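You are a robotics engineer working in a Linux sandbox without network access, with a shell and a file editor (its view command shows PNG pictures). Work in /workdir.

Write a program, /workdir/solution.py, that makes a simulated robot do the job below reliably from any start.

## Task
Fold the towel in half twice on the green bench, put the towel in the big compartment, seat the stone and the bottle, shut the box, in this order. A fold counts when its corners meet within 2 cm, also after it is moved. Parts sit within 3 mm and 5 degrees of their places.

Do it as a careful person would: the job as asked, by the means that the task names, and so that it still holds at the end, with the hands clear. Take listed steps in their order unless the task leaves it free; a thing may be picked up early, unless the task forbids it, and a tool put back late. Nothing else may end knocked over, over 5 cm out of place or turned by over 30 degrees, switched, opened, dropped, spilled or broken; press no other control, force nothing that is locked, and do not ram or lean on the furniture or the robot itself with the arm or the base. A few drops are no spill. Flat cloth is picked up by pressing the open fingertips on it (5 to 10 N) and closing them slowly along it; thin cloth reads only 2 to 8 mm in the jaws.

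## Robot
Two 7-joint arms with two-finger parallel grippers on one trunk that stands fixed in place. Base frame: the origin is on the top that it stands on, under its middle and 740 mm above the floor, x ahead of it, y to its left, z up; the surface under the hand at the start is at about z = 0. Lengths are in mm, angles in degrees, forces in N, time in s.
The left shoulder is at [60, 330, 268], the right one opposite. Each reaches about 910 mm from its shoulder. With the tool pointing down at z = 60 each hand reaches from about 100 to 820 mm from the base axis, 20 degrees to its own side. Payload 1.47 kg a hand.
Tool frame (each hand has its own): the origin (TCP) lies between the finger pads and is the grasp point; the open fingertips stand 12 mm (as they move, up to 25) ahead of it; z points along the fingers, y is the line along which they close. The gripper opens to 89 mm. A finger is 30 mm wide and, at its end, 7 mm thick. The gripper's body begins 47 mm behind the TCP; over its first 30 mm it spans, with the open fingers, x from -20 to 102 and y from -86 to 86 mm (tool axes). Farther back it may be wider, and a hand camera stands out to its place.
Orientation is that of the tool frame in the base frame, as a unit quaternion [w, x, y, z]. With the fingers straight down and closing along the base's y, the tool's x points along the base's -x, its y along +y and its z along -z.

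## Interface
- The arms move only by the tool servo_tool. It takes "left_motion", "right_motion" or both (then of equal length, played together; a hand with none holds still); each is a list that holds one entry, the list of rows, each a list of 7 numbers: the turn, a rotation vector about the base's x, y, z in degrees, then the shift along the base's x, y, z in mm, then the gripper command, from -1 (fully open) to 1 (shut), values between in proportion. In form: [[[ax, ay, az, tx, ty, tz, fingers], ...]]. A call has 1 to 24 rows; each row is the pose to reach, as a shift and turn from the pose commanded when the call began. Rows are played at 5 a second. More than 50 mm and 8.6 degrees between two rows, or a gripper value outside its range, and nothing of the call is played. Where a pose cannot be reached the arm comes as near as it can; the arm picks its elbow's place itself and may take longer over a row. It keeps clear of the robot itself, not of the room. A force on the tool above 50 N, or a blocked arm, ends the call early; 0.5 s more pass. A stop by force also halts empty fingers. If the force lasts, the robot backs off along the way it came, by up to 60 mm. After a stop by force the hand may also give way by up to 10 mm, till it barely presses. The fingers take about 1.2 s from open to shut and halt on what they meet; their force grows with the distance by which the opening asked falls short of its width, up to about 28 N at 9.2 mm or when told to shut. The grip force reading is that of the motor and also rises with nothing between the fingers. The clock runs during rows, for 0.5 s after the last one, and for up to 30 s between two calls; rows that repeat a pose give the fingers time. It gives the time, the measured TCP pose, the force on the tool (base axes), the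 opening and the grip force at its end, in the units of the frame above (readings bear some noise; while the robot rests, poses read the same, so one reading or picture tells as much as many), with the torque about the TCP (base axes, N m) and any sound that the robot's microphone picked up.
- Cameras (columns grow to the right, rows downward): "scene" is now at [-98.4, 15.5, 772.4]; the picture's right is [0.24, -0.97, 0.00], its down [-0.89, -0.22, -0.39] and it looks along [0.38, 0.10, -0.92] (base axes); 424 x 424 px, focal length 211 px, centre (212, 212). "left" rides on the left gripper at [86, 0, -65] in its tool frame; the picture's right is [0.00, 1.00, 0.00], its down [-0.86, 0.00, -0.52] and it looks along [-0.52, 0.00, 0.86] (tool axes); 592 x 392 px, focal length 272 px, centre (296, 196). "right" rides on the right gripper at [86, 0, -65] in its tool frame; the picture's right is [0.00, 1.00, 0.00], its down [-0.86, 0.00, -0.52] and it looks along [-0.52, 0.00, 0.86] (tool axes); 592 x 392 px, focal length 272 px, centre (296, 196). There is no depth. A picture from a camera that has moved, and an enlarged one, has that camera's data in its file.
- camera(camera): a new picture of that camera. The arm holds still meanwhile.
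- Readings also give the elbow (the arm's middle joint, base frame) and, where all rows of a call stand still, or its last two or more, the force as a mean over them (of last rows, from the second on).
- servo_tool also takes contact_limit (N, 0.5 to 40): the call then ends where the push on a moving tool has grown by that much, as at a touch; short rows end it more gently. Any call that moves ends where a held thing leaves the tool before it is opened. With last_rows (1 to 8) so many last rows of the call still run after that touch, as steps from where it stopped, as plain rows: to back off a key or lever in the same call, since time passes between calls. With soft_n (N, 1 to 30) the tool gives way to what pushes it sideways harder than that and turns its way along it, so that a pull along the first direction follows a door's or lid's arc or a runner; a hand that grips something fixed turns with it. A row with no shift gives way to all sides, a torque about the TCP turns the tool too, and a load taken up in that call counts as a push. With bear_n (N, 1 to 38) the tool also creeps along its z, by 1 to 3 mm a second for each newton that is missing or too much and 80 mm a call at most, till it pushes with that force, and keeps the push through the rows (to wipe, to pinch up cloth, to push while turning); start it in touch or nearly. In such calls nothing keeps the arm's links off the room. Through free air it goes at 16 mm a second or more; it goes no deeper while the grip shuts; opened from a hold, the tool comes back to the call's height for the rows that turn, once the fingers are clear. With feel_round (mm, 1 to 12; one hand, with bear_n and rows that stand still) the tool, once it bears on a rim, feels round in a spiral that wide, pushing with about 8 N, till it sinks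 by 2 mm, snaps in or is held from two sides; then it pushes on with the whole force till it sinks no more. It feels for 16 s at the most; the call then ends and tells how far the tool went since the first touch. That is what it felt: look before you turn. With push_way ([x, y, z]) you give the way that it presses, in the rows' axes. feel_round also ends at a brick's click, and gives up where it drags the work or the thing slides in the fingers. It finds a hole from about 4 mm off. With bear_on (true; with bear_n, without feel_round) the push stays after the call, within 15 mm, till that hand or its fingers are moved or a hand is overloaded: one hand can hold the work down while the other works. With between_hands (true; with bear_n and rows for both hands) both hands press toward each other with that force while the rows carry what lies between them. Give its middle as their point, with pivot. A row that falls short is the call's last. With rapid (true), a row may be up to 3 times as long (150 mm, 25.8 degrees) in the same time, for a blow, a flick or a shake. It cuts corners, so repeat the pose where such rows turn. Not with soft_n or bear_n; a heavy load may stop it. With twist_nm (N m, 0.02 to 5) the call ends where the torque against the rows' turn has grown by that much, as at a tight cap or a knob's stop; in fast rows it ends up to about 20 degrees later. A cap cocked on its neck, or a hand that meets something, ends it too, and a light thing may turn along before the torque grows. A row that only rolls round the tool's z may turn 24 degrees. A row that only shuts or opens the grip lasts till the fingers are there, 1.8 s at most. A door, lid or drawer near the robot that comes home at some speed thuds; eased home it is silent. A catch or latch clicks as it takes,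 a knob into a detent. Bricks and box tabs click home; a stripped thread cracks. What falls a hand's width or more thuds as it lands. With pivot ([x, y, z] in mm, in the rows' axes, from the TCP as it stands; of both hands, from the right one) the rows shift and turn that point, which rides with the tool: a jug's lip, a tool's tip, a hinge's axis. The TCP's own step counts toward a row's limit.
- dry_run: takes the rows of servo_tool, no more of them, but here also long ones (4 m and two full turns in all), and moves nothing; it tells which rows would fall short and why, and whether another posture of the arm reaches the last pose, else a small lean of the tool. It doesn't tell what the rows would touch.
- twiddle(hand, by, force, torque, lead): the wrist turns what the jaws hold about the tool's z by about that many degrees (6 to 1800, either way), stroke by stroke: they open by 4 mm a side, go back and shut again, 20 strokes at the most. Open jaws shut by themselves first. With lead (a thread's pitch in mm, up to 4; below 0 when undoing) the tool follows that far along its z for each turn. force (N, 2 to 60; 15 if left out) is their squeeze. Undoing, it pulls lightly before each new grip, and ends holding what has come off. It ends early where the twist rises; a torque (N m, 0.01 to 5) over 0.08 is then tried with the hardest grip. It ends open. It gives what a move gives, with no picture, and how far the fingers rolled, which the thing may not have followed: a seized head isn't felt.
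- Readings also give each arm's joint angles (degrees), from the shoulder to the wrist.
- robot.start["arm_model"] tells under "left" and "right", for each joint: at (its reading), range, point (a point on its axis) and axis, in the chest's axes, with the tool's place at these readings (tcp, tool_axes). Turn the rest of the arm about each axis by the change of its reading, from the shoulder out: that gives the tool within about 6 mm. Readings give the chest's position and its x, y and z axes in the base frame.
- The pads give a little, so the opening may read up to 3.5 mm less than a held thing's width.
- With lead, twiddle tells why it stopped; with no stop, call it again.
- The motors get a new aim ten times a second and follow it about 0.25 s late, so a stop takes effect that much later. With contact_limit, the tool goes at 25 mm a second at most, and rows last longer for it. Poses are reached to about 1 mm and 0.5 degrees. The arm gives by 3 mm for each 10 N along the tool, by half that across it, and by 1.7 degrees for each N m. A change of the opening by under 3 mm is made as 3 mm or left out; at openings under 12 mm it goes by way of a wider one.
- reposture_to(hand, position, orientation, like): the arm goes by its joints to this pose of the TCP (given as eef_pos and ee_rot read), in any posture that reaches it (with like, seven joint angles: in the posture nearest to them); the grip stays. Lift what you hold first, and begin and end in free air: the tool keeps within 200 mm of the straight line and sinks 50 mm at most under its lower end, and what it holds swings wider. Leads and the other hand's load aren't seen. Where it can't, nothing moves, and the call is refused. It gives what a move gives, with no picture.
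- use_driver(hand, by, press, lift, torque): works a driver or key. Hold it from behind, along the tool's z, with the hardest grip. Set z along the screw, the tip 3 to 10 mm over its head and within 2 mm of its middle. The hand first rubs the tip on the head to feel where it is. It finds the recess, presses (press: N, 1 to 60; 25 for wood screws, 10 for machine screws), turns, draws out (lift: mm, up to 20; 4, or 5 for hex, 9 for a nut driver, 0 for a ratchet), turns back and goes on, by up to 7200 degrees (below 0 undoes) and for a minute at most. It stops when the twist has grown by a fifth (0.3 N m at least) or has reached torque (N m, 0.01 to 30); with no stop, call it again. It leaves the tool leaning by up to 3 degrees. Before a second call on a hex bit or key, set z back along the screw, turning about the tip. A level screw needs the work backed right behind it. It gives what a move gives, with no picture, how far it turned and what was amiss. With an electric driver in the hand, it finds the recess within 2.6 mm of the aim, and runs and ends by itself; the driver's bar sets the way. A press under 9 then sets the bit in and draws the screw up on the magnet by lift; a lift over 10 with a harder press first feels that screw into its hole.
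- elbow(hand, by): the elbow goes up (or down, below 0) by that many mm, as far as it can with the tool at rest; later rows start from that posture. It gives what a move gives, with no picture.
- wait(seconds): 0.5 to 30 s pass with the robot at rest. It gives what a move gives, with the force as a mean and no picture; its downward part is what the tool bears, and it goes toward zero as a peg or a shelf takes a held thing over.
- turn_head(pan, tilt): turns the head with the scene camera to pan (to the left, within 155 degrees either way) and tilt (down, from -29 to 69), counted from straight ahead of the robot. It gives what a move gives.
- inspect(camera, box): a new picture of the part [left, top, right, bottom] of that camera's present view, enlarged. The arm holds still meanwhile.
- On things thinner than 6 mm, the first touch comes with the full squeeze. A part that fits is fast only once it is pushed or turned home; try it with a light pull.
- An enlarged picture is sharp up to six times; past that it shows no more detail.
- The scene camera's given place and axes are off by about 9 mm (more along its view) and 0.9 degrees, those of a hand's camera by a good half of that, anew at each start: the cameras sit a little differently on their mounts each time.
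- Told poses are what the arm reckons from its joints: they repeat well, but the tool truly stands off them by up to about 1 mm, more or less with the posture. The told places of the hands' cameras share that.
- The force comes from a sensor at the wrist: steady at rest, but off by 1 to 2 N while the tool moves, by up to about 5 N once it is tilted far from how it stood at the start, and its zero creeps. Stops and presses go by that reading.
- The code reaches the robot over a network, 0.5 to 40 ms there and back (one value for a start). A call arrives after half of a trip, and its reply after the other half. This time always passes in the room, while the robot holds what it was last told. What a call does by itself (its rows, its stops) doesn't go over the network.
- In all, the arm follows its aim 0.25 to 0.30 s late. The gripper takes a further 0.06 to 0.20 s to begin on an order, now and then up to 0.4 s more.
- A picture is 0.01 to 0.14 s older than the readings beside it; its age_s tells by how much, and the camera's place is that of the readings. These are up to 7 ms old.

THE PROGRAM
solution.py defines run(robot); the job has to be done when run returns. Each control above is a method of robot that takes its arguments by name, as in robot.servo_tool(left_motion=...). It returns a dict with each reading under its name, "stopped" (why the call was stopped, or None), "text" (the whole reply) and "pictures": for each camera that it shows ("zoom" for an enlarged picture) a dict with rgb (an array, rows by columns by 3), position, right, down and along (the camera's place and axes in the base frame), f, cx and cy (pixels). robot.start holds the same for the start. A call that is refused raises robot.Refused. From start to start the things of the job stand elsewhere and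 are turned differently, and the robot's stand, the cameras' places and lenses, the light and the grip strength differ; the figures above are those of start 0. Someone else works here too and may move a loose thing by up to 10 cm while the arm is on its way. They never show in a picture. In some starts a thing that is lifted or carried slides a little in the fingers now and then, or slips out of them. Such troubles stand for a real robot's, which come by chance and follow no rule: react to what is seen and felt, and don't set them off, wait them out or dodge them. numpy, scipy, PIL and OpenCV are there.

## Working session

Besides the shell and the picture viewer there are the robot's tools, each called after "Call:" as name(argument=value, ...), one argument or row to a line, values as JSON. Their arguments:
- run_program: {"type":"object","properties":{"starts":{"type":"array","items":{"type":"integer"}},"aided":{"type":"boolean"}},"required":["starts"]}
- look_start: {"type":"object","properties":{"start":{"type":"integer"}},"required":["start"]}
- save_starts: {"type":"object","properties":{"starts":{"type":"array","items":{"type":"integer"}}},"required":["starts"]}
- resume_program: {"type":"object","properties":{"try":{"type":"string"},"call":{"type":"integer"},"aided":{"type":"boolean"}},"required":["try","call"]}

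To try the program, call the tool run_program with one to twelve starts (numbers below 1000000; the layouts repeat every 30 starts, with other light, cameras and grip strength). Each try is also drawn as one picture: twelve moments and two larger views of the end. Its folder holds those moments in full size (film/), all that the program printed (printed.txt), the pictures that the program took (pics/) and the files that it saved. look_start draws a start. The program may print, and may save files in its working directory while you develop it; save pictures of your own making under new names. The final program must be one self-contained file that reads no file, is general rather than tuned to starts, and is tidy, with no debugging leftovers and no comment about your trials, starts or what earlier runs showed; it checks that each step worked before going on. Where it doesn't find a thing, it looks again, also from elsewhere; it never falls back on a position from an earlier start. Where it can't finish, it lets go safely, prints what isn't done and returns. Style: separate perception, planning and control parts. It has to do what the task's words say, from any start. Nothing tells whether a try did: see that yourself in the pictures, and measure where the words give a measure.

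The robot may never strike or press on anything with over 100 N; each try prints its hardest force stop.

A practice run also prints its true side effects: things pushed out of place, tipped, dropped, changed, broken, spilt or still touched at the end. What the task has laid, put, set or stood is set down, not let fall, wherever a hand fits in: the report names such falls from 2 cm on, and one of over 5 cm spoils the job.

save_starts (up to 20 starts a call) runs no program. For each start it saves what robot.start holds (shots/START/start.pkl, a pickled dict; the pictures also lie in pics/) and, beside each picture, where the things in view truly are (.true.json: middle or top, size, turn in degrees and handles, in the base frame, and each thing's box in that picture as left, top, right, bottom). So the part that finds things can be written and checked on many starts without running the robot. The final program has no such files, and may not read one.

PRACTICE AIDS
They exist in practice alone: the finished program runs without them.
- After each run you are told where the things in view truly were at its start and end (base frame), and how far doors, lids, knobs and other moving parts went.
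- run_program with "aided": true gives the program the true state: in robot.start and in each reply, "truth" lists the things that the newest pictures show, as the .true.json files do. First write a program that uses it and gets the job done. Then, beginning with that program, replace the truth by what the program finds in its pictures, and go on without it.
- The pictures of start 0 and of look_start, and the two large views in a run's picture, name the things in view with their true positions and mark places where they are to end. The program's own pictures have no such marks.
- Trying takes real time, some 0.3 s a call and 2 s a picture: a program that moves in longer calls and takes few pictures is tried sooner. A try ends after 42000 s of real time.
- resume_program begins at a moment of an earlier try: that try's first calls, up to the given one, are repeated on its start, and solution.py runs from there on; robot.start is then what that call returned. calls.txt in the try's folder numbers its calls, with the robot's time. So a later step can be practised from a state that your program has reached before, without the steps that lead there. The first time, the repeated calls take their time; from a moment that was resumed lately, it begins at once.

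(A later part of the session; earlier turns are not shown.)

```bash
cd /workdir && cat src/g_strokes.py
```

```text
# ======================================================================================
# Planning: handling the towel
#
# Every step with the towel is a stroke: the jaws bite an edge, lift the towel till it hangs,
# take it to a station and lay it down there. A frame is (x, y, facing); that of a bite faces
# from the edge into the cloth. A jaw's state is its frame, then its height and its tilt.
# ======================================================================================

BITE_DEPTH, CORNER_ROOM, LEAST_SPAN = 15.0, 50.0, 88.0
FULL_SPAN = TOWEL_SIDE - 2 * CORNER_ROOM
HALF_SIDE = TOWEL_SIDE / 2
SPANS = (LEAST_SPAN, 145.0, FULL_SPAN)
BERTH = {"stone": 50.0, "bottle": 80.0, "lid": 12.0}
TILTS = (0.0, 20.0, -20.0, 40.0, -40.0)


def placed(frames, along, across=0.0, turned=0.0):
    """The frames that lie ahead of and to the left of the given ones."""
    ahead = direction(frames[..., 2])
    return np.concatenate([frames[..., :2] + along * ahead + across * left_of(ahead), frames[..., 2:3] + turned], -1)


@dataclass(frozen=True)
class Jaw:
    """A hand at the towel's edge, with its camera to the left (side 1) or right (-1) and its wrist leaning that way."""
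    hand: str
    side: int
    lean: float = 0.0

    def pose(self, state, opening=3.0):
        axes = tool_axes(state[..., 2] - 90 * self.side, -self.lean, self.side * state[..., 4])
        tips = at_height(state[..., :2], state[..., 3] + 15 * np.sin(np.radians(abs(self.lean))))
        return Pose(tips - tip_length(opening) * axes[..., 2], axes)


@dataclass(frozen=True)
class Stroke:
    """`kind` is "spread", "halve", "quarter" or "stow"; the jaws hold at `offsets` to the left of the cloth's middle."""
    kind: str
    offsets: tuple
    width: float
    length: float = 240.0

    @property
    def span(self):
        return self.offsets[0] - self.offsets[-1]

    @property
    def way(self):
        """(along, height) of the jaws at the station."""
        if self.kind == "spread":
            drop = 360.0 - 0.3 * min(self.span, FULL_SPAN)
            return (self.length, drop), (self.length - 215.0, 115.0), (0.0, 6.0)
        if self.kind == "stow":
            return (70.0, 280.0), (85.0, 190.0), (30.0, 140.0), (-28.0, 75.0), (-55.0, 16.0)
        return (-25.0, 285.0), (215.0, 115.0), (110.0, 85.0), (20.0, 7.0)

    @property
    def sheet(self):
        """The part of the bench that the cloth sweeps, in the station's frame."""
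        first, last = (-25.0, self.length - 10) if self.kind == "spread" else (-25.0, 185.0)
        return Rect(np.array([(first + last) / 2, 0.0]), 0.0, (last - first, self.width))

    @property
    def stances(self):
        """The ways to put the hands on the bites, which are listed from left to right."""
        if not self.span:
            return [(Jaw(hand, side),) for hand in HANDS for side in (1, -1)]
        lean = float(np.interp(self.span, (LEAST_SPAN, 180), (24, 0)))
        ways = [(1, lean / 2, -1, lean / 2), (1, 0.0, -1, max(lean, 16.0)), (1, max(lean, 16.0), -1, 0.0)]
        ways += [(side, 0.0, side, 0.0) for side in (1, -1) if self.span > 180]
        return [(Jaw(hands[0], *way[:2]), Jaw(hands[1], *way[2:])) for hands in (HANDS, HANDS[::-1]) for way in ways]

    def next_holds(self, frames):
        """The holds that the towel offers once this stroke has laid it at these stations."""
        holds = []
        for end in (1, -1):
            inside = end * (self.width / 2 - BITE_DEPTH)
            if self.kind == "halve":
                alongs = (CORNER_ROOM + LEAST_SPAN - 2, CORNER_ROOM - 2)[::end]
                stroke = Stroke("quarter", tuple(end * (along - HALF_SIDE / 2) for along in alongs), HALF_SIDE)
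                holds.append(Hold(stroke, [placed(frames, along, inside, -90 * end) for along in alongs]))
            elif self.kind == "quarter" and end * sum(self.offsets) < 0:
                continue
            elif self.kind == "quarter":
                holds.append(Hold(STOW, [placed(frames, 17.0, end * (17.0 - HALF_SIDE / 2), 45 * end)]))
            elif self.kind == "spread" and not self.span:
                holds.append(Hold(spreading(LEAST_SPAN, end), [placed(frames, 200 + along * end, end * 50, -90 * end) for along in (44, -44)]))
            elif self.kind == "spread" and end * sum(self.offsets) >= 0:
                holds.append(Hold(HALVE, [placed(frames, 130 + along * end, inside, -90 * end) for along in (95, -95)]))
        if self.kind == "spread" and self.span >= FULL_SPAN:
            holds.append(Hold(HALVE, [placed(frames, self.length - 50, -offset, 180) for offset in HALVE.offsets]))
        return holds


@dataclass
class Hold:
    """The frames of the bites for a stroke, and a cost for how little it promises."""
    stroke: Stroke
    bites: list
    cost: float = 0.0


def spreading(span, end, length=325.0):
    """The stroke that lays the towel out from jaws `span` apart, with a corner by the left (end 1) or the right one."""
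    width = min(TOWEL_SIDE, span + 150.0)
    outer = min(width / 2 - CORNER_ROOM, span) if span < FULL_SPAN else span / 2
    return Stroke("spread", tuple(sorted({end * outer, end * (outer - span)}, reverse=True)), width, length)


HALVE = Stroke("halve", (FULL_SPAN / 2, -FULL_SPAN / 2), TOWEL_SIDE)
STOW = Stroke("stow", (0.0,), HALF_SIDE)


def unfolding_holds(towel):
    """The holds that bring a rumpled towel nearer to hanging flat from both ends of one edge."""
    def bite(index):
        return placed(np.r_[towel.at(index), towel.inward(index)], BITE_DEPTH)

    def pair(first, second):
        left, right = bite(min(first, second)), bite(max(first, second))
        facing = heading(left_of(right[:2] - left[:2]))
        return [np.r_[frame[:2], facing + np.clip(wrap(frame[2] - facing), -35, 35)] for frame in (left, right)]

    holds, room = [], int(CORNER_ROOM)
    for corner, way in itertools.product(towel.corners[:5], (1, -1)):
        first, doubt, run = corner.index + way * room, 50 * (1 - corner.merit), towel.smooth_run(corner.index, way)
        holds.append(Hold(spreading(0.0, 1), [bite(first)], 40 + doubt + 0.1 * max(100 - run, 0)))
        for span in SPANS:
            steps = [step for step in range(int(span), int(span) + 50, 2) if norm((bite(first + way * step) - bite(first))[:2]) >= span]
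            if steps:
                beyond = max(room + steps[0] + 10 - run, 0)
                holds.append(Hold(spreading(span, way), pair(first, first + way * steps[0]), 40 + doubt - 0.12 * span + 0.2 * beyond))
    for start, end in itertools.permutations(towel.corners[:5], 2):
        chord, arc = end.point - start.point, (end.index - start.index) % len(towel.outline)
        skews = np.abs(wrap(np.array([start.inward - 45, end.inward - 135]) - heading(chord)))
        if 200 < norm(chord) < TOWEL_SIDE + 10 and arc < 400 and skews.max() < 35:
            doubt = 50 * (2 - start.merit - end.merit) + 0.1 * (TOWEL_SIDE - norm(chord)) + 0.2 * skews.sum()
            holds.append(Hold(HALVE, pair(start.index + room, start.index + arc - room), doubt))
    return holds


def folded_holds(towel, stroke, station):
    """The next holds on a towel that a stroke has folded at a station; none if its outline is not that of the fold."""
    facing = station[2] + wrap(towel.prism.yaw - station[2], 90.0)
    local = Rect(towel.prism.centre, facing, (0, 0)).inward(towel.outline)
    low, high = np.percentile(local, (8, 92), axis=0)
    excess = high - low - (HALF_SIDE, stroke.width)
    note("folded?", excess, towel.area / np.prod(high - low))
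    if (excess > 22).any() or (excess < -28).any() or not 0.9 < towel.area / np.prod(high - low) < 1.06:
        return []
    holds = stroke.next_holds(placed(np.r_[towel.prism.centre, facing], low[0], (low[1] + high[1]) / 2))
    for hold in holds:
        for bite in hold.bites:
            ahead, aside = Rect(bite[:2], bite[2], (0, 0)).inward(towel.outline).T
            bite[:] = placed(bite, ahead[np.abs(aside) < 12].min() + (21.0 if hold.stroke is STOW else BITE_DEPTH + 2))
    return holds


def arm_margin(hand, joints, room, opening):
    """How far a working arm is from its limits and from the room."""
    tool = arm_chain(hand, joints)[2]
    prisms = [prism for prism in (*room.prisms.values(), *FEET[:2], *FEET[4:]) if (tool.point[..., 2] < prism.height + 100).any()]
    points = gripper_points(opening)
    return np.min([3 * (joint_slack(joints) - 3), reach_slack(joints), room_gap(hand, joints, room.walls) - 13,
                   3 * things_gap(tool, points, prisms), things_gap(tool, points, FEET[2:4]) - 21,
                   2 * np.nan_to_num(80 - np.abs(joints[..., 4]))], axis=0)


def pair_margin(joints):
    return 5 * (arms_gap({**{hand: resting_posture(hand) for hand in HANDS}, **joints}) - 4)


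def poise(stance, frames, height, tilts, room, opening=3.0):
    """Tilts each jaw at its frames so as to give its arm most room. Returns the states, the margins and the windings.

    A winding counts the full turns by which a wrist differs from its jaw's facing; it cannot change on the way.
    """
    frames = np.array(frames)
    states = np.concatenate([frames, np.broadcast_to([height, 0.0], frames.shape[:2] + (2,))], -1)
    joints, margins = np.full(frames.shape[:2] + (7,), np.nan), np.full(frames.shape[:2], -99.0)
    for (index, jaw), tilt in itertools.product(enumerate(stance), tilts):
        tight = np.flatnonzero(margins[index] < 25)
        trial = upright_posture(jaw.hand, jaw.pose(np.c_[states[index, tight, :4], np.full(len(tight), tilt)], opening))
        tight, trial = tight[np.isfinite(trial[:, 0])], trial[np.isfinite(trial[:, 0])]
        margin = arm_margin(jaw.hand, trial, room, opening)
        better = margin > margins[index, tight] + 4
        states[index, tight[better], 4] = tilt
        joints[index, tight[better]], margins[index, tight[better]] = trial[better], margin[better]
    margin = np.minimum(margins.min(0), pair_margin({jaw.hand: postures for jaw, postures in zip(stance, joints)}))
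    return states, margin, windings(stance, states, joints)


def windings(stance, states, joints):
    turns = [(posture[..., 0] - posture[..., 6] - state[..., 2] + 90 * jaw.side) / 360
             for jaw, state, posture in zip(stance, states, joints)]
    return np.nan_to_num(np.round(turns)).astype(int)


def tightness(margin):
    """The cost of working with so little room."""
    return np.where(margin > 0, 100 / (np.clip(margin, 0, 40) + 4), np.inf)


def widened(state, span):
    """The same state with the jaws that far apart."""
    middle = state[:, :2].mean(0)
    return np.c_[middle + span / 2 * unit(state[:, :2] - middle), state[:, 2:]]


def glide(states, step):
    """Closely spaced states of the jaws through the given ones; two jaws turn about their middle."""
    rows = []
    for start, goal in zip(states, states[1:]):
        turned = (goal - start)[:, 2].mean()
        middles = start[:, :2].mean(0), goal[:, :2].mean(0)
        spokes = start[:, :2] - middles[0], (goal[:, :2] - middles[1]) @ turn(2, turned)[:2, :2]
        length = norm((goal - start)[:, [0, 1, 3]].mean(0)) + abs(np.radians(turned)) * norm(spokes).max() + norm(spokes[1] - spokes[0]).max()
        for part in np.linspace(0, 1, int(max(length / step, norm((goal - start)[:, [2, 4]]).max() / 7)) + 2)[1:]:
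            state = start + (goal - start) * part
            state[:, :2] = state[:, :2].mean(0) + (spokes[0] + (spokes[1] - spokes[0]) * part) @ turn(2, -turned * part)[:2, :2]
            rows.append(state)
    return np.array(rows)


def way_margin(stance, joints, states, room):
    """The least margin of the arms as they follow the jaws through these states."""
    rows = glide(states, 45.0)
    postures = {jaw.hand: follow(jaw.hand, joints[jaw.hand], jaw.pose(rows[:, index])) for index, jaw in enumerate(stance)}
    return min([pair_margin(postures).min()] + [arm_margin(hand, postures[hand], room, 3.0).min() for hand in postures])


@dataclass
class Course:
    """A planned stroke: the jaws' states from the bite till they hang at the station, and from there till they let go."""
    stroke: Stroke
    stance: tuple
    station: np.ndarray
    carry: list
    lay: list
    cost: float

    def sweeps(self, towel, points):
        """How far points lie from the part of the bench that the towel and the jaws pass over."""
        middle = self.carry[-2][:, :2].mean(0)
        spots = [towel.outline, middle + 0.3 * self.stroke.width * direction(np.arange(0, 360, 45))]
        spots += [jaw.pose(state).outward(gripper_points(56.0))[:36, :2] for jaw, state in zip(self.stance, self.carry[0])]
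        if self.stroke.kind == "stow":
            del spots[1]
        else:
            spots += [np.array([placed(self.station, *corner)[:2] for corner in self.stroke.sheet.corners()])]
        hull = cv2.convexHull(np.concatenate(spots).astype(np.float32))[:, 0]
        normals = -left_of(unit(np.roll(hull, -1, 0) - hull))
        return (points @ normals.T - (hull * normals).sum(1)).max(-1)


class StrokePlanner:
    """Finds for a hold the hands and the station from which all later strokes can be made too."""

    DEAD_END, IN_THE_WAY = 70.0, {"stone": 5.0, "bottle": 5.0, "lid": 8.0}

    def __init__(self, room, box):
        self.box, self.room = box, room.without("towel", *self.IN_THE_WAY)
        self.loose = {}
        self.grid = Grid(room.bench.centre, np.ptp(room.bench.corners(), axis=0) / 2, 8.0)
        self.clearance = self.room.clearance(self.grid.points)
        self.stations, self.bitings, self.costs = {}, {}, {}

    def mind(self, room):
        """Takes into account where the loose things lie; they can be moved out of the way, at a cost."""
        self.loose = {name: prism for name, prism in room.prisms.items() if name in self.IN_THE_WAY}
        self.costs = {}

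    def _sheets(self, stroke, frames):
        return np.stack([placed(frames, *point)[..., :2] for point in stroke.sheet.lattice(50)], -2)

    def _free_frames(self, stroke):
        """Stations at which the cloth has room, and how much."""
        if stroke.kind == "stow":
            centre = self.box.pose.outward(at_height(COMPARTMENT.centre, 0.0))
            return np.array([(*centre[:2], self.box.yaw + turned) for turned in range(45, 360, 90)]), np.full(4, 99.0)
        frames = np.array(list(itertools.product(range(0, 680, 22), range(-506, 507, 22), range(0, 360, 15))), float)
        middles = placed(frames, stroke.sheet.centre[0])[:, :2]
        frames = frames[np.max([norm(middles - SHOULDER[hand][:2]) for hand in HANDS], axis=0) < 760]
        margins = self.grid.read(self.clearance, self._sheets(stroke, frames), -99.0).min(1)
        free = np.flatnonzero(margins > 0)
        free = free[np.linspace(0, len(free) - 1, min(len(free), 2500)).astype(int)]
        return frames[free], margins[free]

    def _workable(self, stroke, stance):
        """The stations at which a stance can make a stroke, their own costs and the hands' difference in winding."""
        if (stroke, stance) not in self.stations:
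            if stroke not in self.stations:
                self.stations[stroke] = self._free_frames(stroke)
            frames, margins = self.stations[stroke]
            first = None
            for key in stroke.way[::-1]:
                _, margin, winding = self._poise_at(stroke, stance, frames, key)
                first = winding if first is None else first
                keep = (margin > 0) & (winding == first).all(0)
                frames, margins, first = frames[keep], np.minimum(margins, margin)[keep], first[:, keep]
            self.stations[stroke, stance] = frames, tightness(margins), first[0] - first[-1]
        return self.stations[stroke, stance]

    def _poise_at(self, stroke, stance, frames, key):
        along, height = key
        room = self.room.with_open_box() if stroke.kind == "stow" else self.room
        tilts, opening = (TILTS, 3.0) if height > 50 else (TILTS[:3 if stroke.kind == "spread" else 1], 30.0)
        return poise(stance, [placed(frames, along, offset) for offset in stroke.offsets], height, tilts, room, opening)

    def _taking(self, hold, stance):
        """The jaws' states at the bite and once lifted, what it costs to take the hold so, and the windings."""
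        height = hold.stroke.way[0][1] * (0.6 if hold.stroke.kind in ("spread", "halve") else 0.9)
        bitten, margin, winding = poise(stance, hold.bites, 0.0, TILTS[:1], self.room, 56.0)
        lifted, good = bitten.copy(), margin > 0
        ahead = np.mean([direction(frames[good, 2]) for frames in hold.bites], axis=0) * 0.2 * height
        lifted[:, good], high, high_winding = poise(stance, [frames[good] + at_height(ahead, 0.0) for frames in hold.bites], height, TILTS, self.room)
        margin[good] = np.where((high_winding == winding[:, good]).all(0), np.minimum(margin[good], high), 0.0)
        return [bitten, lifted], tightness(margin) + sum(jaw.lean ** 2 for jaw in stance) / 80, winding

    def _total_costs(self, stroke, stance):
        """For each workable station, the cost of this stroke and of the best run of strokes after it."""
        if (stroke, stance) not in self.costs:
            frames, costs, _ = self._workable(stroke, stance)
            if (stroke, stance) not in self.bitings:
                self.bitings[stroke, stance] = [(hold.stroke, later, *self._taking(hold, later)[1:])
                                                for hold in stroke.next_holds(frames) for later in hold.stroke.stances]
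            onward = np.full(len(frames), 0.0 if stroke.kind == "stow" else np.inf)
            for next_stroke, later, cost, winding in self.bitings[stroke, stance]:
                if np.isfinite(cost).any():
                    totals, twists = self._total_costs(next_stroke, later), self._workable(next_stroke, later)[2]
                    best = np.array([totals[twists == twist].min(initial=np.inf) for twist in (0, 1, 2, -2, -1)])
                    onward = np.minimum(onward, cost + best[(winding[0] - winding[-1]).clip(-2, 2)])
            onward = np.minimum(onward, onward.min(initial=300.0) + self.DEAD_END)
            sheets = self._sheets(stroke, frames)
            self.costs[stroke, stance] = costs + onward + sum(
                self.IN_THE_WAY[name] * (prism.distance(sheets).min(-1, initial=999) < BERTH[name]) for name, prism in self.loose.items())
        return self.costs[stroke, stance]

    def onward(self, stroke, stance, carry, joints, tries=12):
        """The best course for jaws that start from these postures and first pass the states `carry`, or None."""
        frames, _, twists = self._workable(stroke, stance)
        winding = windings(stance, carry[0], [joints[jaw.hand] for jaw in stance])
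        costs = self._total_costs(stroke, stance) + norm(frames[:, :2] - carry[0][0, :2]) / 150
        costs = np.where(twists == winding[0] - winding[-1], costs, np.inf)
        room = self.room.with_open_box()
        for _ in range(tries):
            if not np.isfinite(costs).any():
                break
            best = costs.argmin()
            keys = [self._poise_at(stroke, stance, frames[best:best + 1], key) for key in stroke.way]
            unwind = 360.0 * (keys[0][2][0, 0] - winding[0])
            lay = [states[:, 0] + [0, 0, unwind, 0, 0] for states, _, _ in keys]
            middle = glide([carry[-1], lay[0]], 10.0)
            middle = middle[len(middle) // 2]
            middle[:, 3] = lay[0][:, 3]
            for pull in (0.0, 0.3, 0.6):
                via = middle + np.r_[pull * ((420.0, 0.0) - middle[:, :2].mean(0)), 0, 0, 0]
                if way_margin(stance, joints, [*carry, via, *lay], room) > 0:
                    return Course(stroke, stance, frames[best] + [0, 0, unwind], [*carry, via, lay[0]], lay[1:], costs[best])
            costs[(norm(frames[:, :2] - frames[best, :2]) < 40) & (np.abs(wrap(frames[:, 2] - frames[best, 2])) < 20)] = np.inf
        return None

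    def courses(self, holds):
        """Courses for these holds, the most promising first."""
        options = []
        for hold in holds:
            for stance in hold.stroke.stances:
                carry, cost, winding = self._taking(replace(hold, bites=[frame[None] for frame in hold.bites]), stance)
                if np.isfinite(cost[0]):
                    same = self._workable(hold.stroke, stance)[2] == winding[0] - winding[-1]
                    total = hold.cost + cost[0] + self._total_costs(hold.stroke, stance)[same].min(initial=np.inf)
                    options.append((total, hold.stroke, stance, [states[:, 0] for states in carry]))
        for total, stroke, stance, carry in sorted(options, key=lambda option: option[0]):
            joints = {jaw.hand: upright_posture(jaw.hand, jaw.pose(state)) for jaw, state in zip(stance, carry[0])}
            course = self.onward(stroke, stance, carry, joints)
            if course:
                yield replace(course, cost=total)


def plan_approach(course, room):
    """Postures just over the bites, as (hand, joints) in the order in which the hands can go there, or None."""
    over = course.carry[0] + [0, 0, 0, 85.0, 0]
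    span = norm(over[0, :2] - over[-1, :2])
    for apart, order in itertools.product((0, 50, 100, 160), itertools.permutations(range(len(over)))):
        postures, approach = {hand: resting_posture(hand) for hand in HANDS}, []
        for index in order:
            hand, state = course.stance[index].hand, widened(over, span + apart * len(approach))[index]
            joints = upright_posture(hand, course.stance[index].pose(state))
            refused = any(arm == hand and np.abs(joints - posture).max() < 2 for arm, posture in room.refused)
            if refused or arm_margin(hand, joints, room, 56.0) <= 0 or arms_gap({**postures, hand: joints}) < 33 or not find_route(
                    hand, postures[hand], joints, lambda trial: posture_gap(hand, trial, room, postures[other(hand)], 56.0), room):
                break
            postures[hand] = joints
            approach.append((hand, joints))
        else:
            return approach
    return None


def plan_parking(thing, course, towel, room):
    """A carry that takes a thing out of a course's way, and as far as can be out of the reach that the hands share."""
    def cost_of(points):
        shared = np.max([norm(points - SHOULDER[hand][:2]) for hand in HANDS], axis=0).min(1)
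        return 0.3 * (850 - shared).clip(0) + 3 * (BERTH[thing.name] + 25 - course.sweeps(towel, points).min(1)).clip(0)

    carries = (plan_carry(thing, goals, costs, room) for goals, costs in free_poses(thing, room, cost_of))
    return next((carry for carry in carries if carry), None)
```

```bash
cd /workdir && cat src/h_control.py src/j_folder.py
```

```text
# ======================================================================================
# Control
# ======================================================================================

class Arms:
    """Moves the arms and keeps the last readings and the commanded poses."""

    ROWS_PER_CALL = 21

    def __init__(self, robot):
        self.robot = robot
        self.reply = robot.start
        self.aim = {hand: self.pose(hand) for hand in HANDS}
        self.opening = {hand: min(self.width(hand) + 0.1, FULL_OPENING) for hand in HANDS}
        self.refused = []

    def pose(self, hand):
        w, x, y, z = self.reply[f"{hand}_ee_rot"]
        return Pose(np.array(self.reply[f"{hand}_eef_pos"], float), Rotation.from_quat([x, y, z, w]).as_matrix())

    def joints(self, hand):
        return np.array(self.reply[f"{hand}_joint angles"], float) * JOINT_SIGNS[hand]

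    def width(self, hand):
        return float(self.reply[f"{hand}_grip_width"])

    def force(self, hand):
        return np.array(self.reply[f"{hand}_wrist_force"], float)

    def _rows(self, hand, poses, openings):
        aim = self.aim[hand]
        return [[[float(value) for value in (*turn_vector(pose.axes @ aim.axes.T), *(pose.point - aim.point),
                                             np.clip(1 - 2 * opening / FULL_OPENING, -1, 1))]
                 for pose, opening in zip(poses, openings)]]

    def play(self, paths, openings=None, **options):
        """Plays a list of poses for each given hand. Returns whether a touch that was asked for ended it."""
        count = max(len(path) for path in paths.values())
        paths = {hand: list(path) + [path[-1]] * (count - len(path)) for hand, path in paths.items()}
        grips = {hand: np.broadcast_to((openings or self.opening)[hand], count) for hand in paths}
        for first in range(0, count, self.ROWS_PER_CALL):
            part = slice(first, first + self.ROWS_PER_CALL)
            motions = {f"{hand}_motion": self._rows(hand, paths[hand][part], grips[hand][part]) for hand in paths}
            try:
                self.reply = self.robot.servo_tool(**motions, **options)
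            except self.robot.Refused as refusal:
                raise Trouble(f"a move was refused: {refusal}")
            stopped = self.reply["stopped"] or ""
            fell_short = "out of reach" in self.reply["text"]
            for hand in paths:
                self.opening[hand] = float(grips[hand][part][-1])
                goal, pose = paths[hand][part][-1], self.pose(hand)
                lost = stopped or fell_short or "bear_n" in options or "soft_n" in options
                self.aim[hand] = pose if lost else goal
            if "as much as was asked" in stopped or "feel_round" in options:
                return True
            if stopped or fell_short:
                raise Trouble(stopped or "out of reach")
        return False

    def move(self, goals, step=45.0, settle=0, **options):
        """Takes the given hands on straight ways to their goals, all arriving together."""
        count = max(len(straight(self.aim[hand], goal, step)) for hand, goal in goals.items())
        return self.play({hand: straight(self.aim[hand], goal, count=count) + [goal] * settle
                          for hand, goal in goals.items()}, **options)

    def shift(self, hand, shift, **options):
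        return self.move({hand: self.aim[hand].shifted(shift)}, **options)

    def settle(self, hand, goal):
        """Moves to `goal` and takes up what the arm falls short of it."""
        self.move({hand: goal}, settle=1)
        pose = self.pose(hand)
        self.move({hand: Pose(2 * goal.point - pose.point, goal.axes @ pose.axes.T @ goal.axes)}, settle=1)

    def grip(self, openings, rows=1):
        ramps = {hand: np.linspace(self.opening[hand], opening, rows + 1)[1:] for hand, opening in openings.items()}
        self.play({hand: [self.aim[hand]] * rows for hand in openings}, ramps)

    def open(self, hand):
        if self.opening[hand] < FULL_OPENING - 0.5:
            self.grip({hand: FULL_OPENING})

    def reposture(self, hand, joints):
        pose = arm_chain(hand, joints)[2]
        x, y, z, w = Rotation.from_matrix(pose.axes).as_quat()
        try:
            self.reply = self.robot.reposture_to(hand=hand, position=pose.point.tolist(), orientation=[w, x, y, z],
                                                 like=(joints * JOINT_SIGNS[hand]).tolist())
        except self.robot.Refused as refusal:
            self.refused.append((hand, joints))
            raise Trouble(f"a posture was refused: {refusal}")
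        arrived = norm(self.pose(hand).point - pose.point) < 4.0
        self.aim[hand] = pose if arrived else self.pose(hand)
        if self.reply["stopped"] or not arrived:
            raise Trouble(self.reply["stopped"] or "the arm did not reach its posture")

    def wait(self, seconds):
        self.reply = self.robot.wait(seconds=seconds)


class Eyes:
    """Takes the pictures and learns how the cameras sit on their mounts."""

    def __init__(self, arms):
        self.arms = arms
        self.mounts = {name: [] for name in (*HANDS, "scene")}
        self.last = {}

    def _view(self, name, picture):
        mount = np.median(self.mounts[name], axis=0) if self.mounts[name] else np.zeros(6)
        return View(picture, mount, self.last[name].bench_tint if name in self.last else None)

    def look(self, name):
        view = self._view(name, self.arms.robot.camera(camera=name)["pictures"][name])
        if name in HANDS and self.arms.width(name) > FULL_OPENING - 1 and len(self.mounts[name]) < 7:
            mount = hand_camera_mount(view, self.arms.pose(name), self.arms.width(name))
            if mount is not None:
                self.mounts[name].append(mount)
                view = view.mounted(np.median(self.mounts[name], axis=0))
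        self.last[name] = view
        return view

    def enlarge(self, centre, radius):
        """The scene camera's picture of the bench round `centre`."""
        whole = self.last["scene"]
        pixels = whole.project(drum(radius, 0, 40) + at_height(centre, 0.0))
        size = np.array(whole.rgb.shape[1::-1])
        side = min(np.ptp(pixels, axis=0).max(), size.min())
        first = ((pixels.min(0) + pixels.max(0) - side) / 2).clip(0, size - side)
        box = [int(value) for value in (*first, *(first + side))]
        return self._view("scene", self.arms.robot.inspect(camera="scene", box=box)["pictures"]["zoom"])


class Workplace:
    """Keeps what is known about the bench and takes the hands safely about it."""

    def __init__(self, robot):
        self.arms = Arms(robot)
        self.eyes = Eyes(self.arms)
        self.bench = self.wall = self.towel = None
        self.things = {}

    @property
    def room(self):
        prisms = {name: thing.prism for name, thing in self.things.items()}
        if self.towel is not None:
            prisms["towel"] = self.towel.prism
        point, normal = self.wall
        return Room(self.bench, [(point + normal * (20.0 if self.eyes.mounts["scene"] else 50.0), normal)], prisms,
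                    self.arms.refused)

    def go(self, hand, joints, load=None):
        arms = self.arms
        room = self.room.without(load.name) if load else self.room
        points = arms.pose(hand).inward(load.skin) if load else None

        def gap_of(postures):
            return posture_gap(hand, postures, room, arms.joints(other(hand)), arms.width(hand), points)

        if np.abs(joints - arms.joints(hand)).max() > 1.0:
            route = find_route(hand, arms.joints(hand), joints, gap_of, room)
            if route is None:
                arms.refused.append((hand, joints))
                raise Trouble(f"no clear way for the {hand} arm")
            for posture in route:
                arms.reposture(hand, posture)

    def travel(self, hand, pose, load=None):
        joints = upright_posture(hand, pose)
        if joint_slack(joints) < 0:
            raise Trouble(f"the {hand} arm cannot take that pose")
        self.go(hand, joints, load)

    def rise(self, *hands):
        low = {hand: self.arms.aim[hand].at(125.0) for hand in hands if self.arms.aim[hand].point[2] < 115.0}
        if low:
            self.arms.move(low)

    def rest(self, *hands):
        """Takes the hands out of the way, first the one that is nearer to its own side."""
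        self.rise(*hands)
        for hand in sorted(hands, key=lambda hand: norm(self.arms.aim[hand].point - SHOULDER[hand])):
            self.go(hand, resting_posture(hand))

    def look_at(self, target, distance=340.0, avoid=None):
        """A hand camera's picture of a point, taken from well away from the point `avoid`."""
        for hand in sorted(HANDS * 2, key=lambda hand: abs(norm(target - SHOULDER[hand]) - 480)):
            joints = looking_posture(hand, target, distance, self.room, self.arms.joints(hand), avoid)
            if joints is not None:
                self.rest(other(hand))
                self.rise(hand)
                try:
                    self.go(hand, joints)
                except Trouble:
                    continue
                self.arms.open(hand)
                return self.eyes.look(hand)
        self.rest(*HANDS)
        return self.eyes.enlarge(target, 200.0)

    def _note(self, views, names):
        """Notes where the views show the named things."""
        found = [find_thing(view, name, self.bench) for view in views for name in names]
        for thing, _ in sorted(found, key=lambda match: -match[1]):
            if thing and thing.name not in self.things and all(
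                    known.prism.distance(thing.centre) > 0 for known in self.things.values()):
                self.things[thing.name] = turn_insert_ahead(views, thing) if thing.name == "box" else thing

    def search(self, names, looks):
        """Looks for things anew: with the head, then with the hands wherever the bare bench has not been seen."""
        for name in names:
            self.things.pop(name, None)
        self.rest(*HANDS)
        views = overview = [self.eyes.enlarge(self.bench.outward((along, 0.0)), 330.0) for along in (-290.0, 0.0, 290.0)]
        unseen = replace(self.bench, size=np.subtract(self.bench.size, 60)).lattice(20)
        for looks_left in range(looks, -1, -1):
            self._note(views, [name for name in names if name not in self.things])
            for view in views:
                points = at_height(unseen, 0.0)
                unseen = unseen[(view.sample(view.material("bench"), view.project(points)) < 0.5) | (view.pixel_size(points) > 2.4)]
            hidden = unseen[self.room.without("towel").clearance(unseen) > 12]
            if set(names) <= set(self.things) or not len(hidden) or not looks_left:
                break
            near = norm(hidden[:, None] - hidden) < 130
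            spot = hidden[near[near.sum(1).argmax()]].mean(0)
            views = [self.look_at(at_height(spot, 0.0))]
            unseen = unseen[norm(unseen - spot) > 110]
        return overview

    def measure(self, name):
        """Looks at a thing from near by; searches the bench, the box and the lid if it is not where it was."""
        if name not in self.things or not self._look_round(self.things[name]):
            last = self.things.get(name)
            self.search([name], 10)
            guesses = [self.things[name]] if name in self.things else []
            guesses += [Thing(name, standing(prism.centre, last.yaw if last else 0.0))
                        for prism in self.room.without(name, "stone", "bottle").prisms.values()]
            if not any(self._look_round(guess) for guess in guesses):
                raise Trouble(f"the {name} was not found")
        return self.things[name]

    def _look_round(self, guess):
        """Looks for a thing near a guess, from two sides if need be. Returns whether it is found."""
        name, target = guess.name, at_height(guess.centre, 20.0)
        distance = 340.0 if name in ("box", "lid") else 270.0
        views = []
        for _ in range(2):
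            views.append(self.look_at(target, distance, views[0].pose.point if views else None))
            if self.recognise(views[-1], guess):
                return True
        thing = name != "box" and locate_roughly(views, name, guess.centre, guess.yaw)
        if thing:
            self.things[name] = thing
        return bool(thing)

    def recognise(self, view, guess):
        """Notes where a view shows a thing lying on the bare bench near a guess. Returns whether it does."""
        name = guess.name
        thing, support = fit_thing([view], name, (*guess.centre, guess.yaw), standing if guess.upright else lying)
        if support < 0.6 or not looks_right(view, thing):
            thing, _ = find_thing(view, name, disc(guess.centre, 250.0))
        others = self.room.without(name, "towel", "stone", "bottle").prisms.values() if name != "box" else ()
        if thing is None or any(prism.distance(thing.prism.lattice(20)).min() < -6 for prism in others):
            return False
        self.things[name] = turn_insert_ahead([view], thing) if name == "box" else thing
        return True

    def find_towel(self, near=None):
        """Looks at the towel with the hands till all of its outline has been seen against the bench."""
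        if near is None:
            self.rest(*HANDS)
            near = Towel([self.eyes.look("scene")], self.bench).prism.centre
        views = []
        for _ in range(3):
            views.append(self.look_at(at_height(near, 0.0), 440.0, views[-1].pose.point if views else None))
            self.towel = Towel(views, self.bench)
            if (~self.towel.free).sum() < 25:
                break
            near = (self.towel.prism.centre + self.towel.outline[~self.towel.free].mean(0)) / 2
        self._note(views, [name for name in SEATS if name not in self.things])
        return self.towel

    def _learn_mount(self, hand):
        """Shows a hand's camera its open fingers before one background after another."""
        self.arms.open(hand)
        for wrist in (0.0, 100.0, -100.0, 50.0, -50.0):
            if len(self.eyes.mounts[hand]) < 3:
                self.go(hand, np.r_[resting_posture(hand)[:6], wrist])
                self.eyes.look(hand)
        self.rest(hand)

    def survey(self):
        self.arms.reply = self.arms.robot.turn_head(pan=0.0, tilt=62.0)
        self.bench, self.wall = find_bench(self.eyes.look("scene"))
        self.rest(*HANDS)
        for hand in HANDS:
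            self._learn_mount(hand)
        self.arms.reply = self.arms.robot.turn_head(pan=float(self.bench.centre[1] / 15), tilt=62.0)
        self.bench, self.wall = find_bench(self.eyes.look("scene"))
        overview = self.search(["box", "lid", "stone", "bottle"], 5)
        self.eyes.mounts["scene"] = [scene_camera_mount(overview, [self.measure("lid"), self.measure("box")])]
        self.eyes.last["scene"] = self.eyes.last["scene"].mounted(self.eyes.mounts["scene"][0])
        self.bench, self.wall = find_bench(self.eyes.last["scene"])


class Folder:
    """Handles the towel."""

    # How each kind of stroke bites: the opening, and the tilt that puts the outer finger lower than the inner one.
    BITES = {"spread": (48.0, 1.5), "halve": (46.0, 1.5), "quarter": (48.0, 3.5), "stow": (60.0, 5.0)}

    def __init__(self, place, packer):
        self.place, self.arms, self.eyes, self.packer = place, place.arms, place.eyes, packer
        self.planner = StrokePlanner(place.room, place.things["box"])
        self.stance = self.state = None
        self.failed_bites = []

    @property
    def hands(self):
        return [jaw.hand for jaw in self.stance]

    @property
    def joints(self):
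        return {hand: self.arms.joints(hand) for hand in self.hands}

    def _poses(self, state, opening=3.0):
        return {jaw.hand: jaw.pose(own, opening) for jaw, own in zip(self.stance, state)}

    def _check_grip(self):
        if min(map(self.arms.width, self.hands)) < 0.8:
            raise Trouble("the towel is not in the fingers")

    def _glide(self, states, step, settle=0, **options):
        rows = [self._poses(state) for state in glide([self.state, *states], step)]
        rows += rows[-1:] * settle
        touched = self.arms.play({hand: [row[hand] for row in rows] for hand in self.hands}, **options)
        self.state = states[-1].copy()
        return touched

    def _choose(self, holds):
        """The best course for one of the holds, with the loose things taken out of its way."""
        place = self.place
        holds = [replace(hold, cost=hold.cost + 25 * sum(norm(bite[:2] - spot) < 30 for bite in hold.bites for spot in self.failed_bites))
                 for hold in holds]
        self.planner.mind(place.room)
        for course in self.planner.courses(holds):
            approach = plan_approach(course, place.room.without(*SEATS))
            if approach:
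                for name in SEATS:
                    self._clear(name, course)
                return course, approach
        raise Trouble("the hands do not get at the towel")

    def _clear(self, name, course):
        place = self.place
        for _ in range(6):
            if name not in place.things or course.sweeps(place.towel, place.things[name].prism.lattice(15)).min() > BERTH[name]:
                return
            try:
                place.measure(name)
                self.packer.put_aside(name, lambda thing: plan_parking(thing, course, place.towel, place.room))
            except Trouble:
                continue

    def _bite(self, course, approach):
        arms, place = self.arms, self.place
        opening, tilt = self.BITES[course.stroke.kind]
        place.rest(other(approach[0][0]))
        place.rise(approach[0][0])
        arms.grip({hand: opening for hand, _ in approach})
        self.failed_bites += list(course.carry[0][:, :2])
        for hand, joints in approach:
            place.go(hand, joints)
        self.stance, self.state = course.stance, course.carry[0] + [0, 0, 0, 6.0, tilt]
        arms.move(self._poses(self.state + [0, 0, 0, 50.0, 0], opening), step=20.0, settle=1)
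        arms.move(self._poses(self.state, opening), step=6.0, contact_limit=6.0)
        if max(arms.pose(hand).point[2] - pose.point[2] for hand, pose in self._poses(self.state, opening).items()) > 14:
            raise Trouble("the fingers met something under the towel")
        if not place.towel.is_seen_by(self.eyes.look(self.hands[0])):
            raise Trouble("the towel is not where it was")
        closing = opening * np.array([1, 1, 1, 1, 2 / 3, 1 / 3, 0, 0])
        arms.play({hand: [arms.aim[hand]] * len(closing) for hand in self.hands}, dict.fromkeys(self.hands, closing), bear_n=8.0)
        arms.move(self._poses(self.state), settle=1)
        note("bitten", [(arms.width(hand), arms.reply[hand + "_gripper_force"]) for hand in self.hands])
        self._check_grip()
        if max(map(arms.width, self.hands)) > 20:
            raise Trouble("the fingers hold more than cloth")
        self.failed_bites = []

    def _stretch(self, most):
        """Draws the jaws apart till the edge is taut. Returns their span, or None if it stays slack."""
        start, room = self.state, self.planner.room
        spans = np.arange(most, norm(start[0, :2] - start[1, :2]), -12.0)
        span = next((span for span in spans if way_margin(self.stance, self.joints, [start, widened(start, span)], room) > 0), None)
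        if span is None or not self._glide([widened(start, span)], 1.8, contact_limit=3.0):
            return None
        tips = [self.arms.pose(hand).outward([0, 0, tip_length(3.0)])[:2] for hand in self.hands]
        note("taut", [self.arms.force(hand) for hand in self.hands])
        self.state = widened(start, norm(tips[0] - tips[1]) - 2.0)
        self.arms.move(self._poses(self.state))
        return norm(tips[0] - tips[1])

    def _course_for_span(self, course):
        """Stretches the held edge. Returns the course that suits how long it turns out to be."""
        stroke = course.stroke
        span = self._stretch(FULL_SPAN + 14)
        note("span", span)
        if stroke.kind == "halve" and span and span > FULL_SPAN - 16:
            return course
        held, end = norm(self.state[0, :2] - self.state[1, :2]), 1 if sum(stroke.offsets) >= 0 else -1
        for width, length in itertools.product([width for width in SPANS[::-1] if width < held + 25], (325.0, 240.0)):
            start = widened(self.state, min(width, held))
            onward = self.planner.onward(spreading(width, end, length), self.stance, [self.state, start], self.joints)
            if onward:
                self._glide([widened(state, min(width, held)) for state in onward.carry[1:]], 32.0, settle=2)
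                return onward
        return course

    def _aim_at_edge(self, course):
        """The jaws' last state and the station, moved so that the held edge comes onto the one that lies on the bench."""
        stroke, station = course.stroke, course.station
        towels = [Towel([self.eyes.look(hand)], self.place.bench) for hand in self.hands]
        corners = [towel.corner_near(placed(station, 0.0, side * stroke.width / 2)[:2], station[2] - 45 * side, 75.0)
                   for towel, side in zip(towels, (1, -1))]
        note("resting", corners)
        if None in corners:
            raise Trouble("the lower corners of the towel do not lie flat")
        facing = station[2] + wrap(heading(left_of(corners[1].point - corners[0].point)) - station[2])
        frames = [placed(np.r_[corner.point, facing], 0.0, -side * stroke.width / 2) for corner, side in zip(corners, (1, -1))]
        station = np.mean(frames, axis=0) if stroke.kind == "halve" else frames[sum(stroke.offsets) > 0]
        landing = course.lay[-1].copy()
        landing[:, :3] = [placed(station, stroke.way[-1][0], offset) for offset in stroke.offsets]
        return landing, station

    def let_go(self, opening=56.0):
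        arms = self.arms
        if self.stance:
            hands, self.stance = self.hands, None
            arms.grip(dict.fromkeys(hands, opening))
            middle = np.mean([arms.aim[hand].point for hand in hands], axis=0)
            arms.move({hand: arms.aim[hand].shifted(max(100 - middle[2], 1.0) * UP) for hand in hands}, step=20.0)
            arms.move({hand: arms.aim[hand].shifted(25 * UP + 20 * unit(arms.aim[hand].point - middle)) for hand in hands})

    def make(self, holds):
        """Makes the stroke of the best of these holds. Returns it with the frame at which the towel was laid."""
        course, approach = self._choose(holds)
        note("COURSE", course.stroke, course.stance, course.cost, course.carry[0][:, :3].round().tolist(), course.station)
        try:
            self._bite(course, approach)
            self._glide(course.carry[1:], 32.0, settle=2)
            self._check_grip()
            if course.stroke.span and course.stroke.kind != "quarter":
                course = self._course_for_span(course)
            span, station = norm(self.state[0, :2] - self.state[-1, :2]), course.station
            lay = [widened(state, min(span, course.stroke.span + 10)) for state in course.lay]
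            if course.stroke.kind in ("halve", "quarter"):
                self._glide(lay[:-1], 24.0, settle=1)
                landing, station = self._aim_at_edge(course)
                landing = widened(landing, span)
                lay = [np.c_[placed(landing, 20.0), landing[:, 3:] + [33.0, 0]], landing]
            self._glide(lay, 20.0)
            self._check_grip()
        finally:
            self.let_go(26.0 if course.stroke.kind == "stow" else 56.0)
        return course.stroke, station
```

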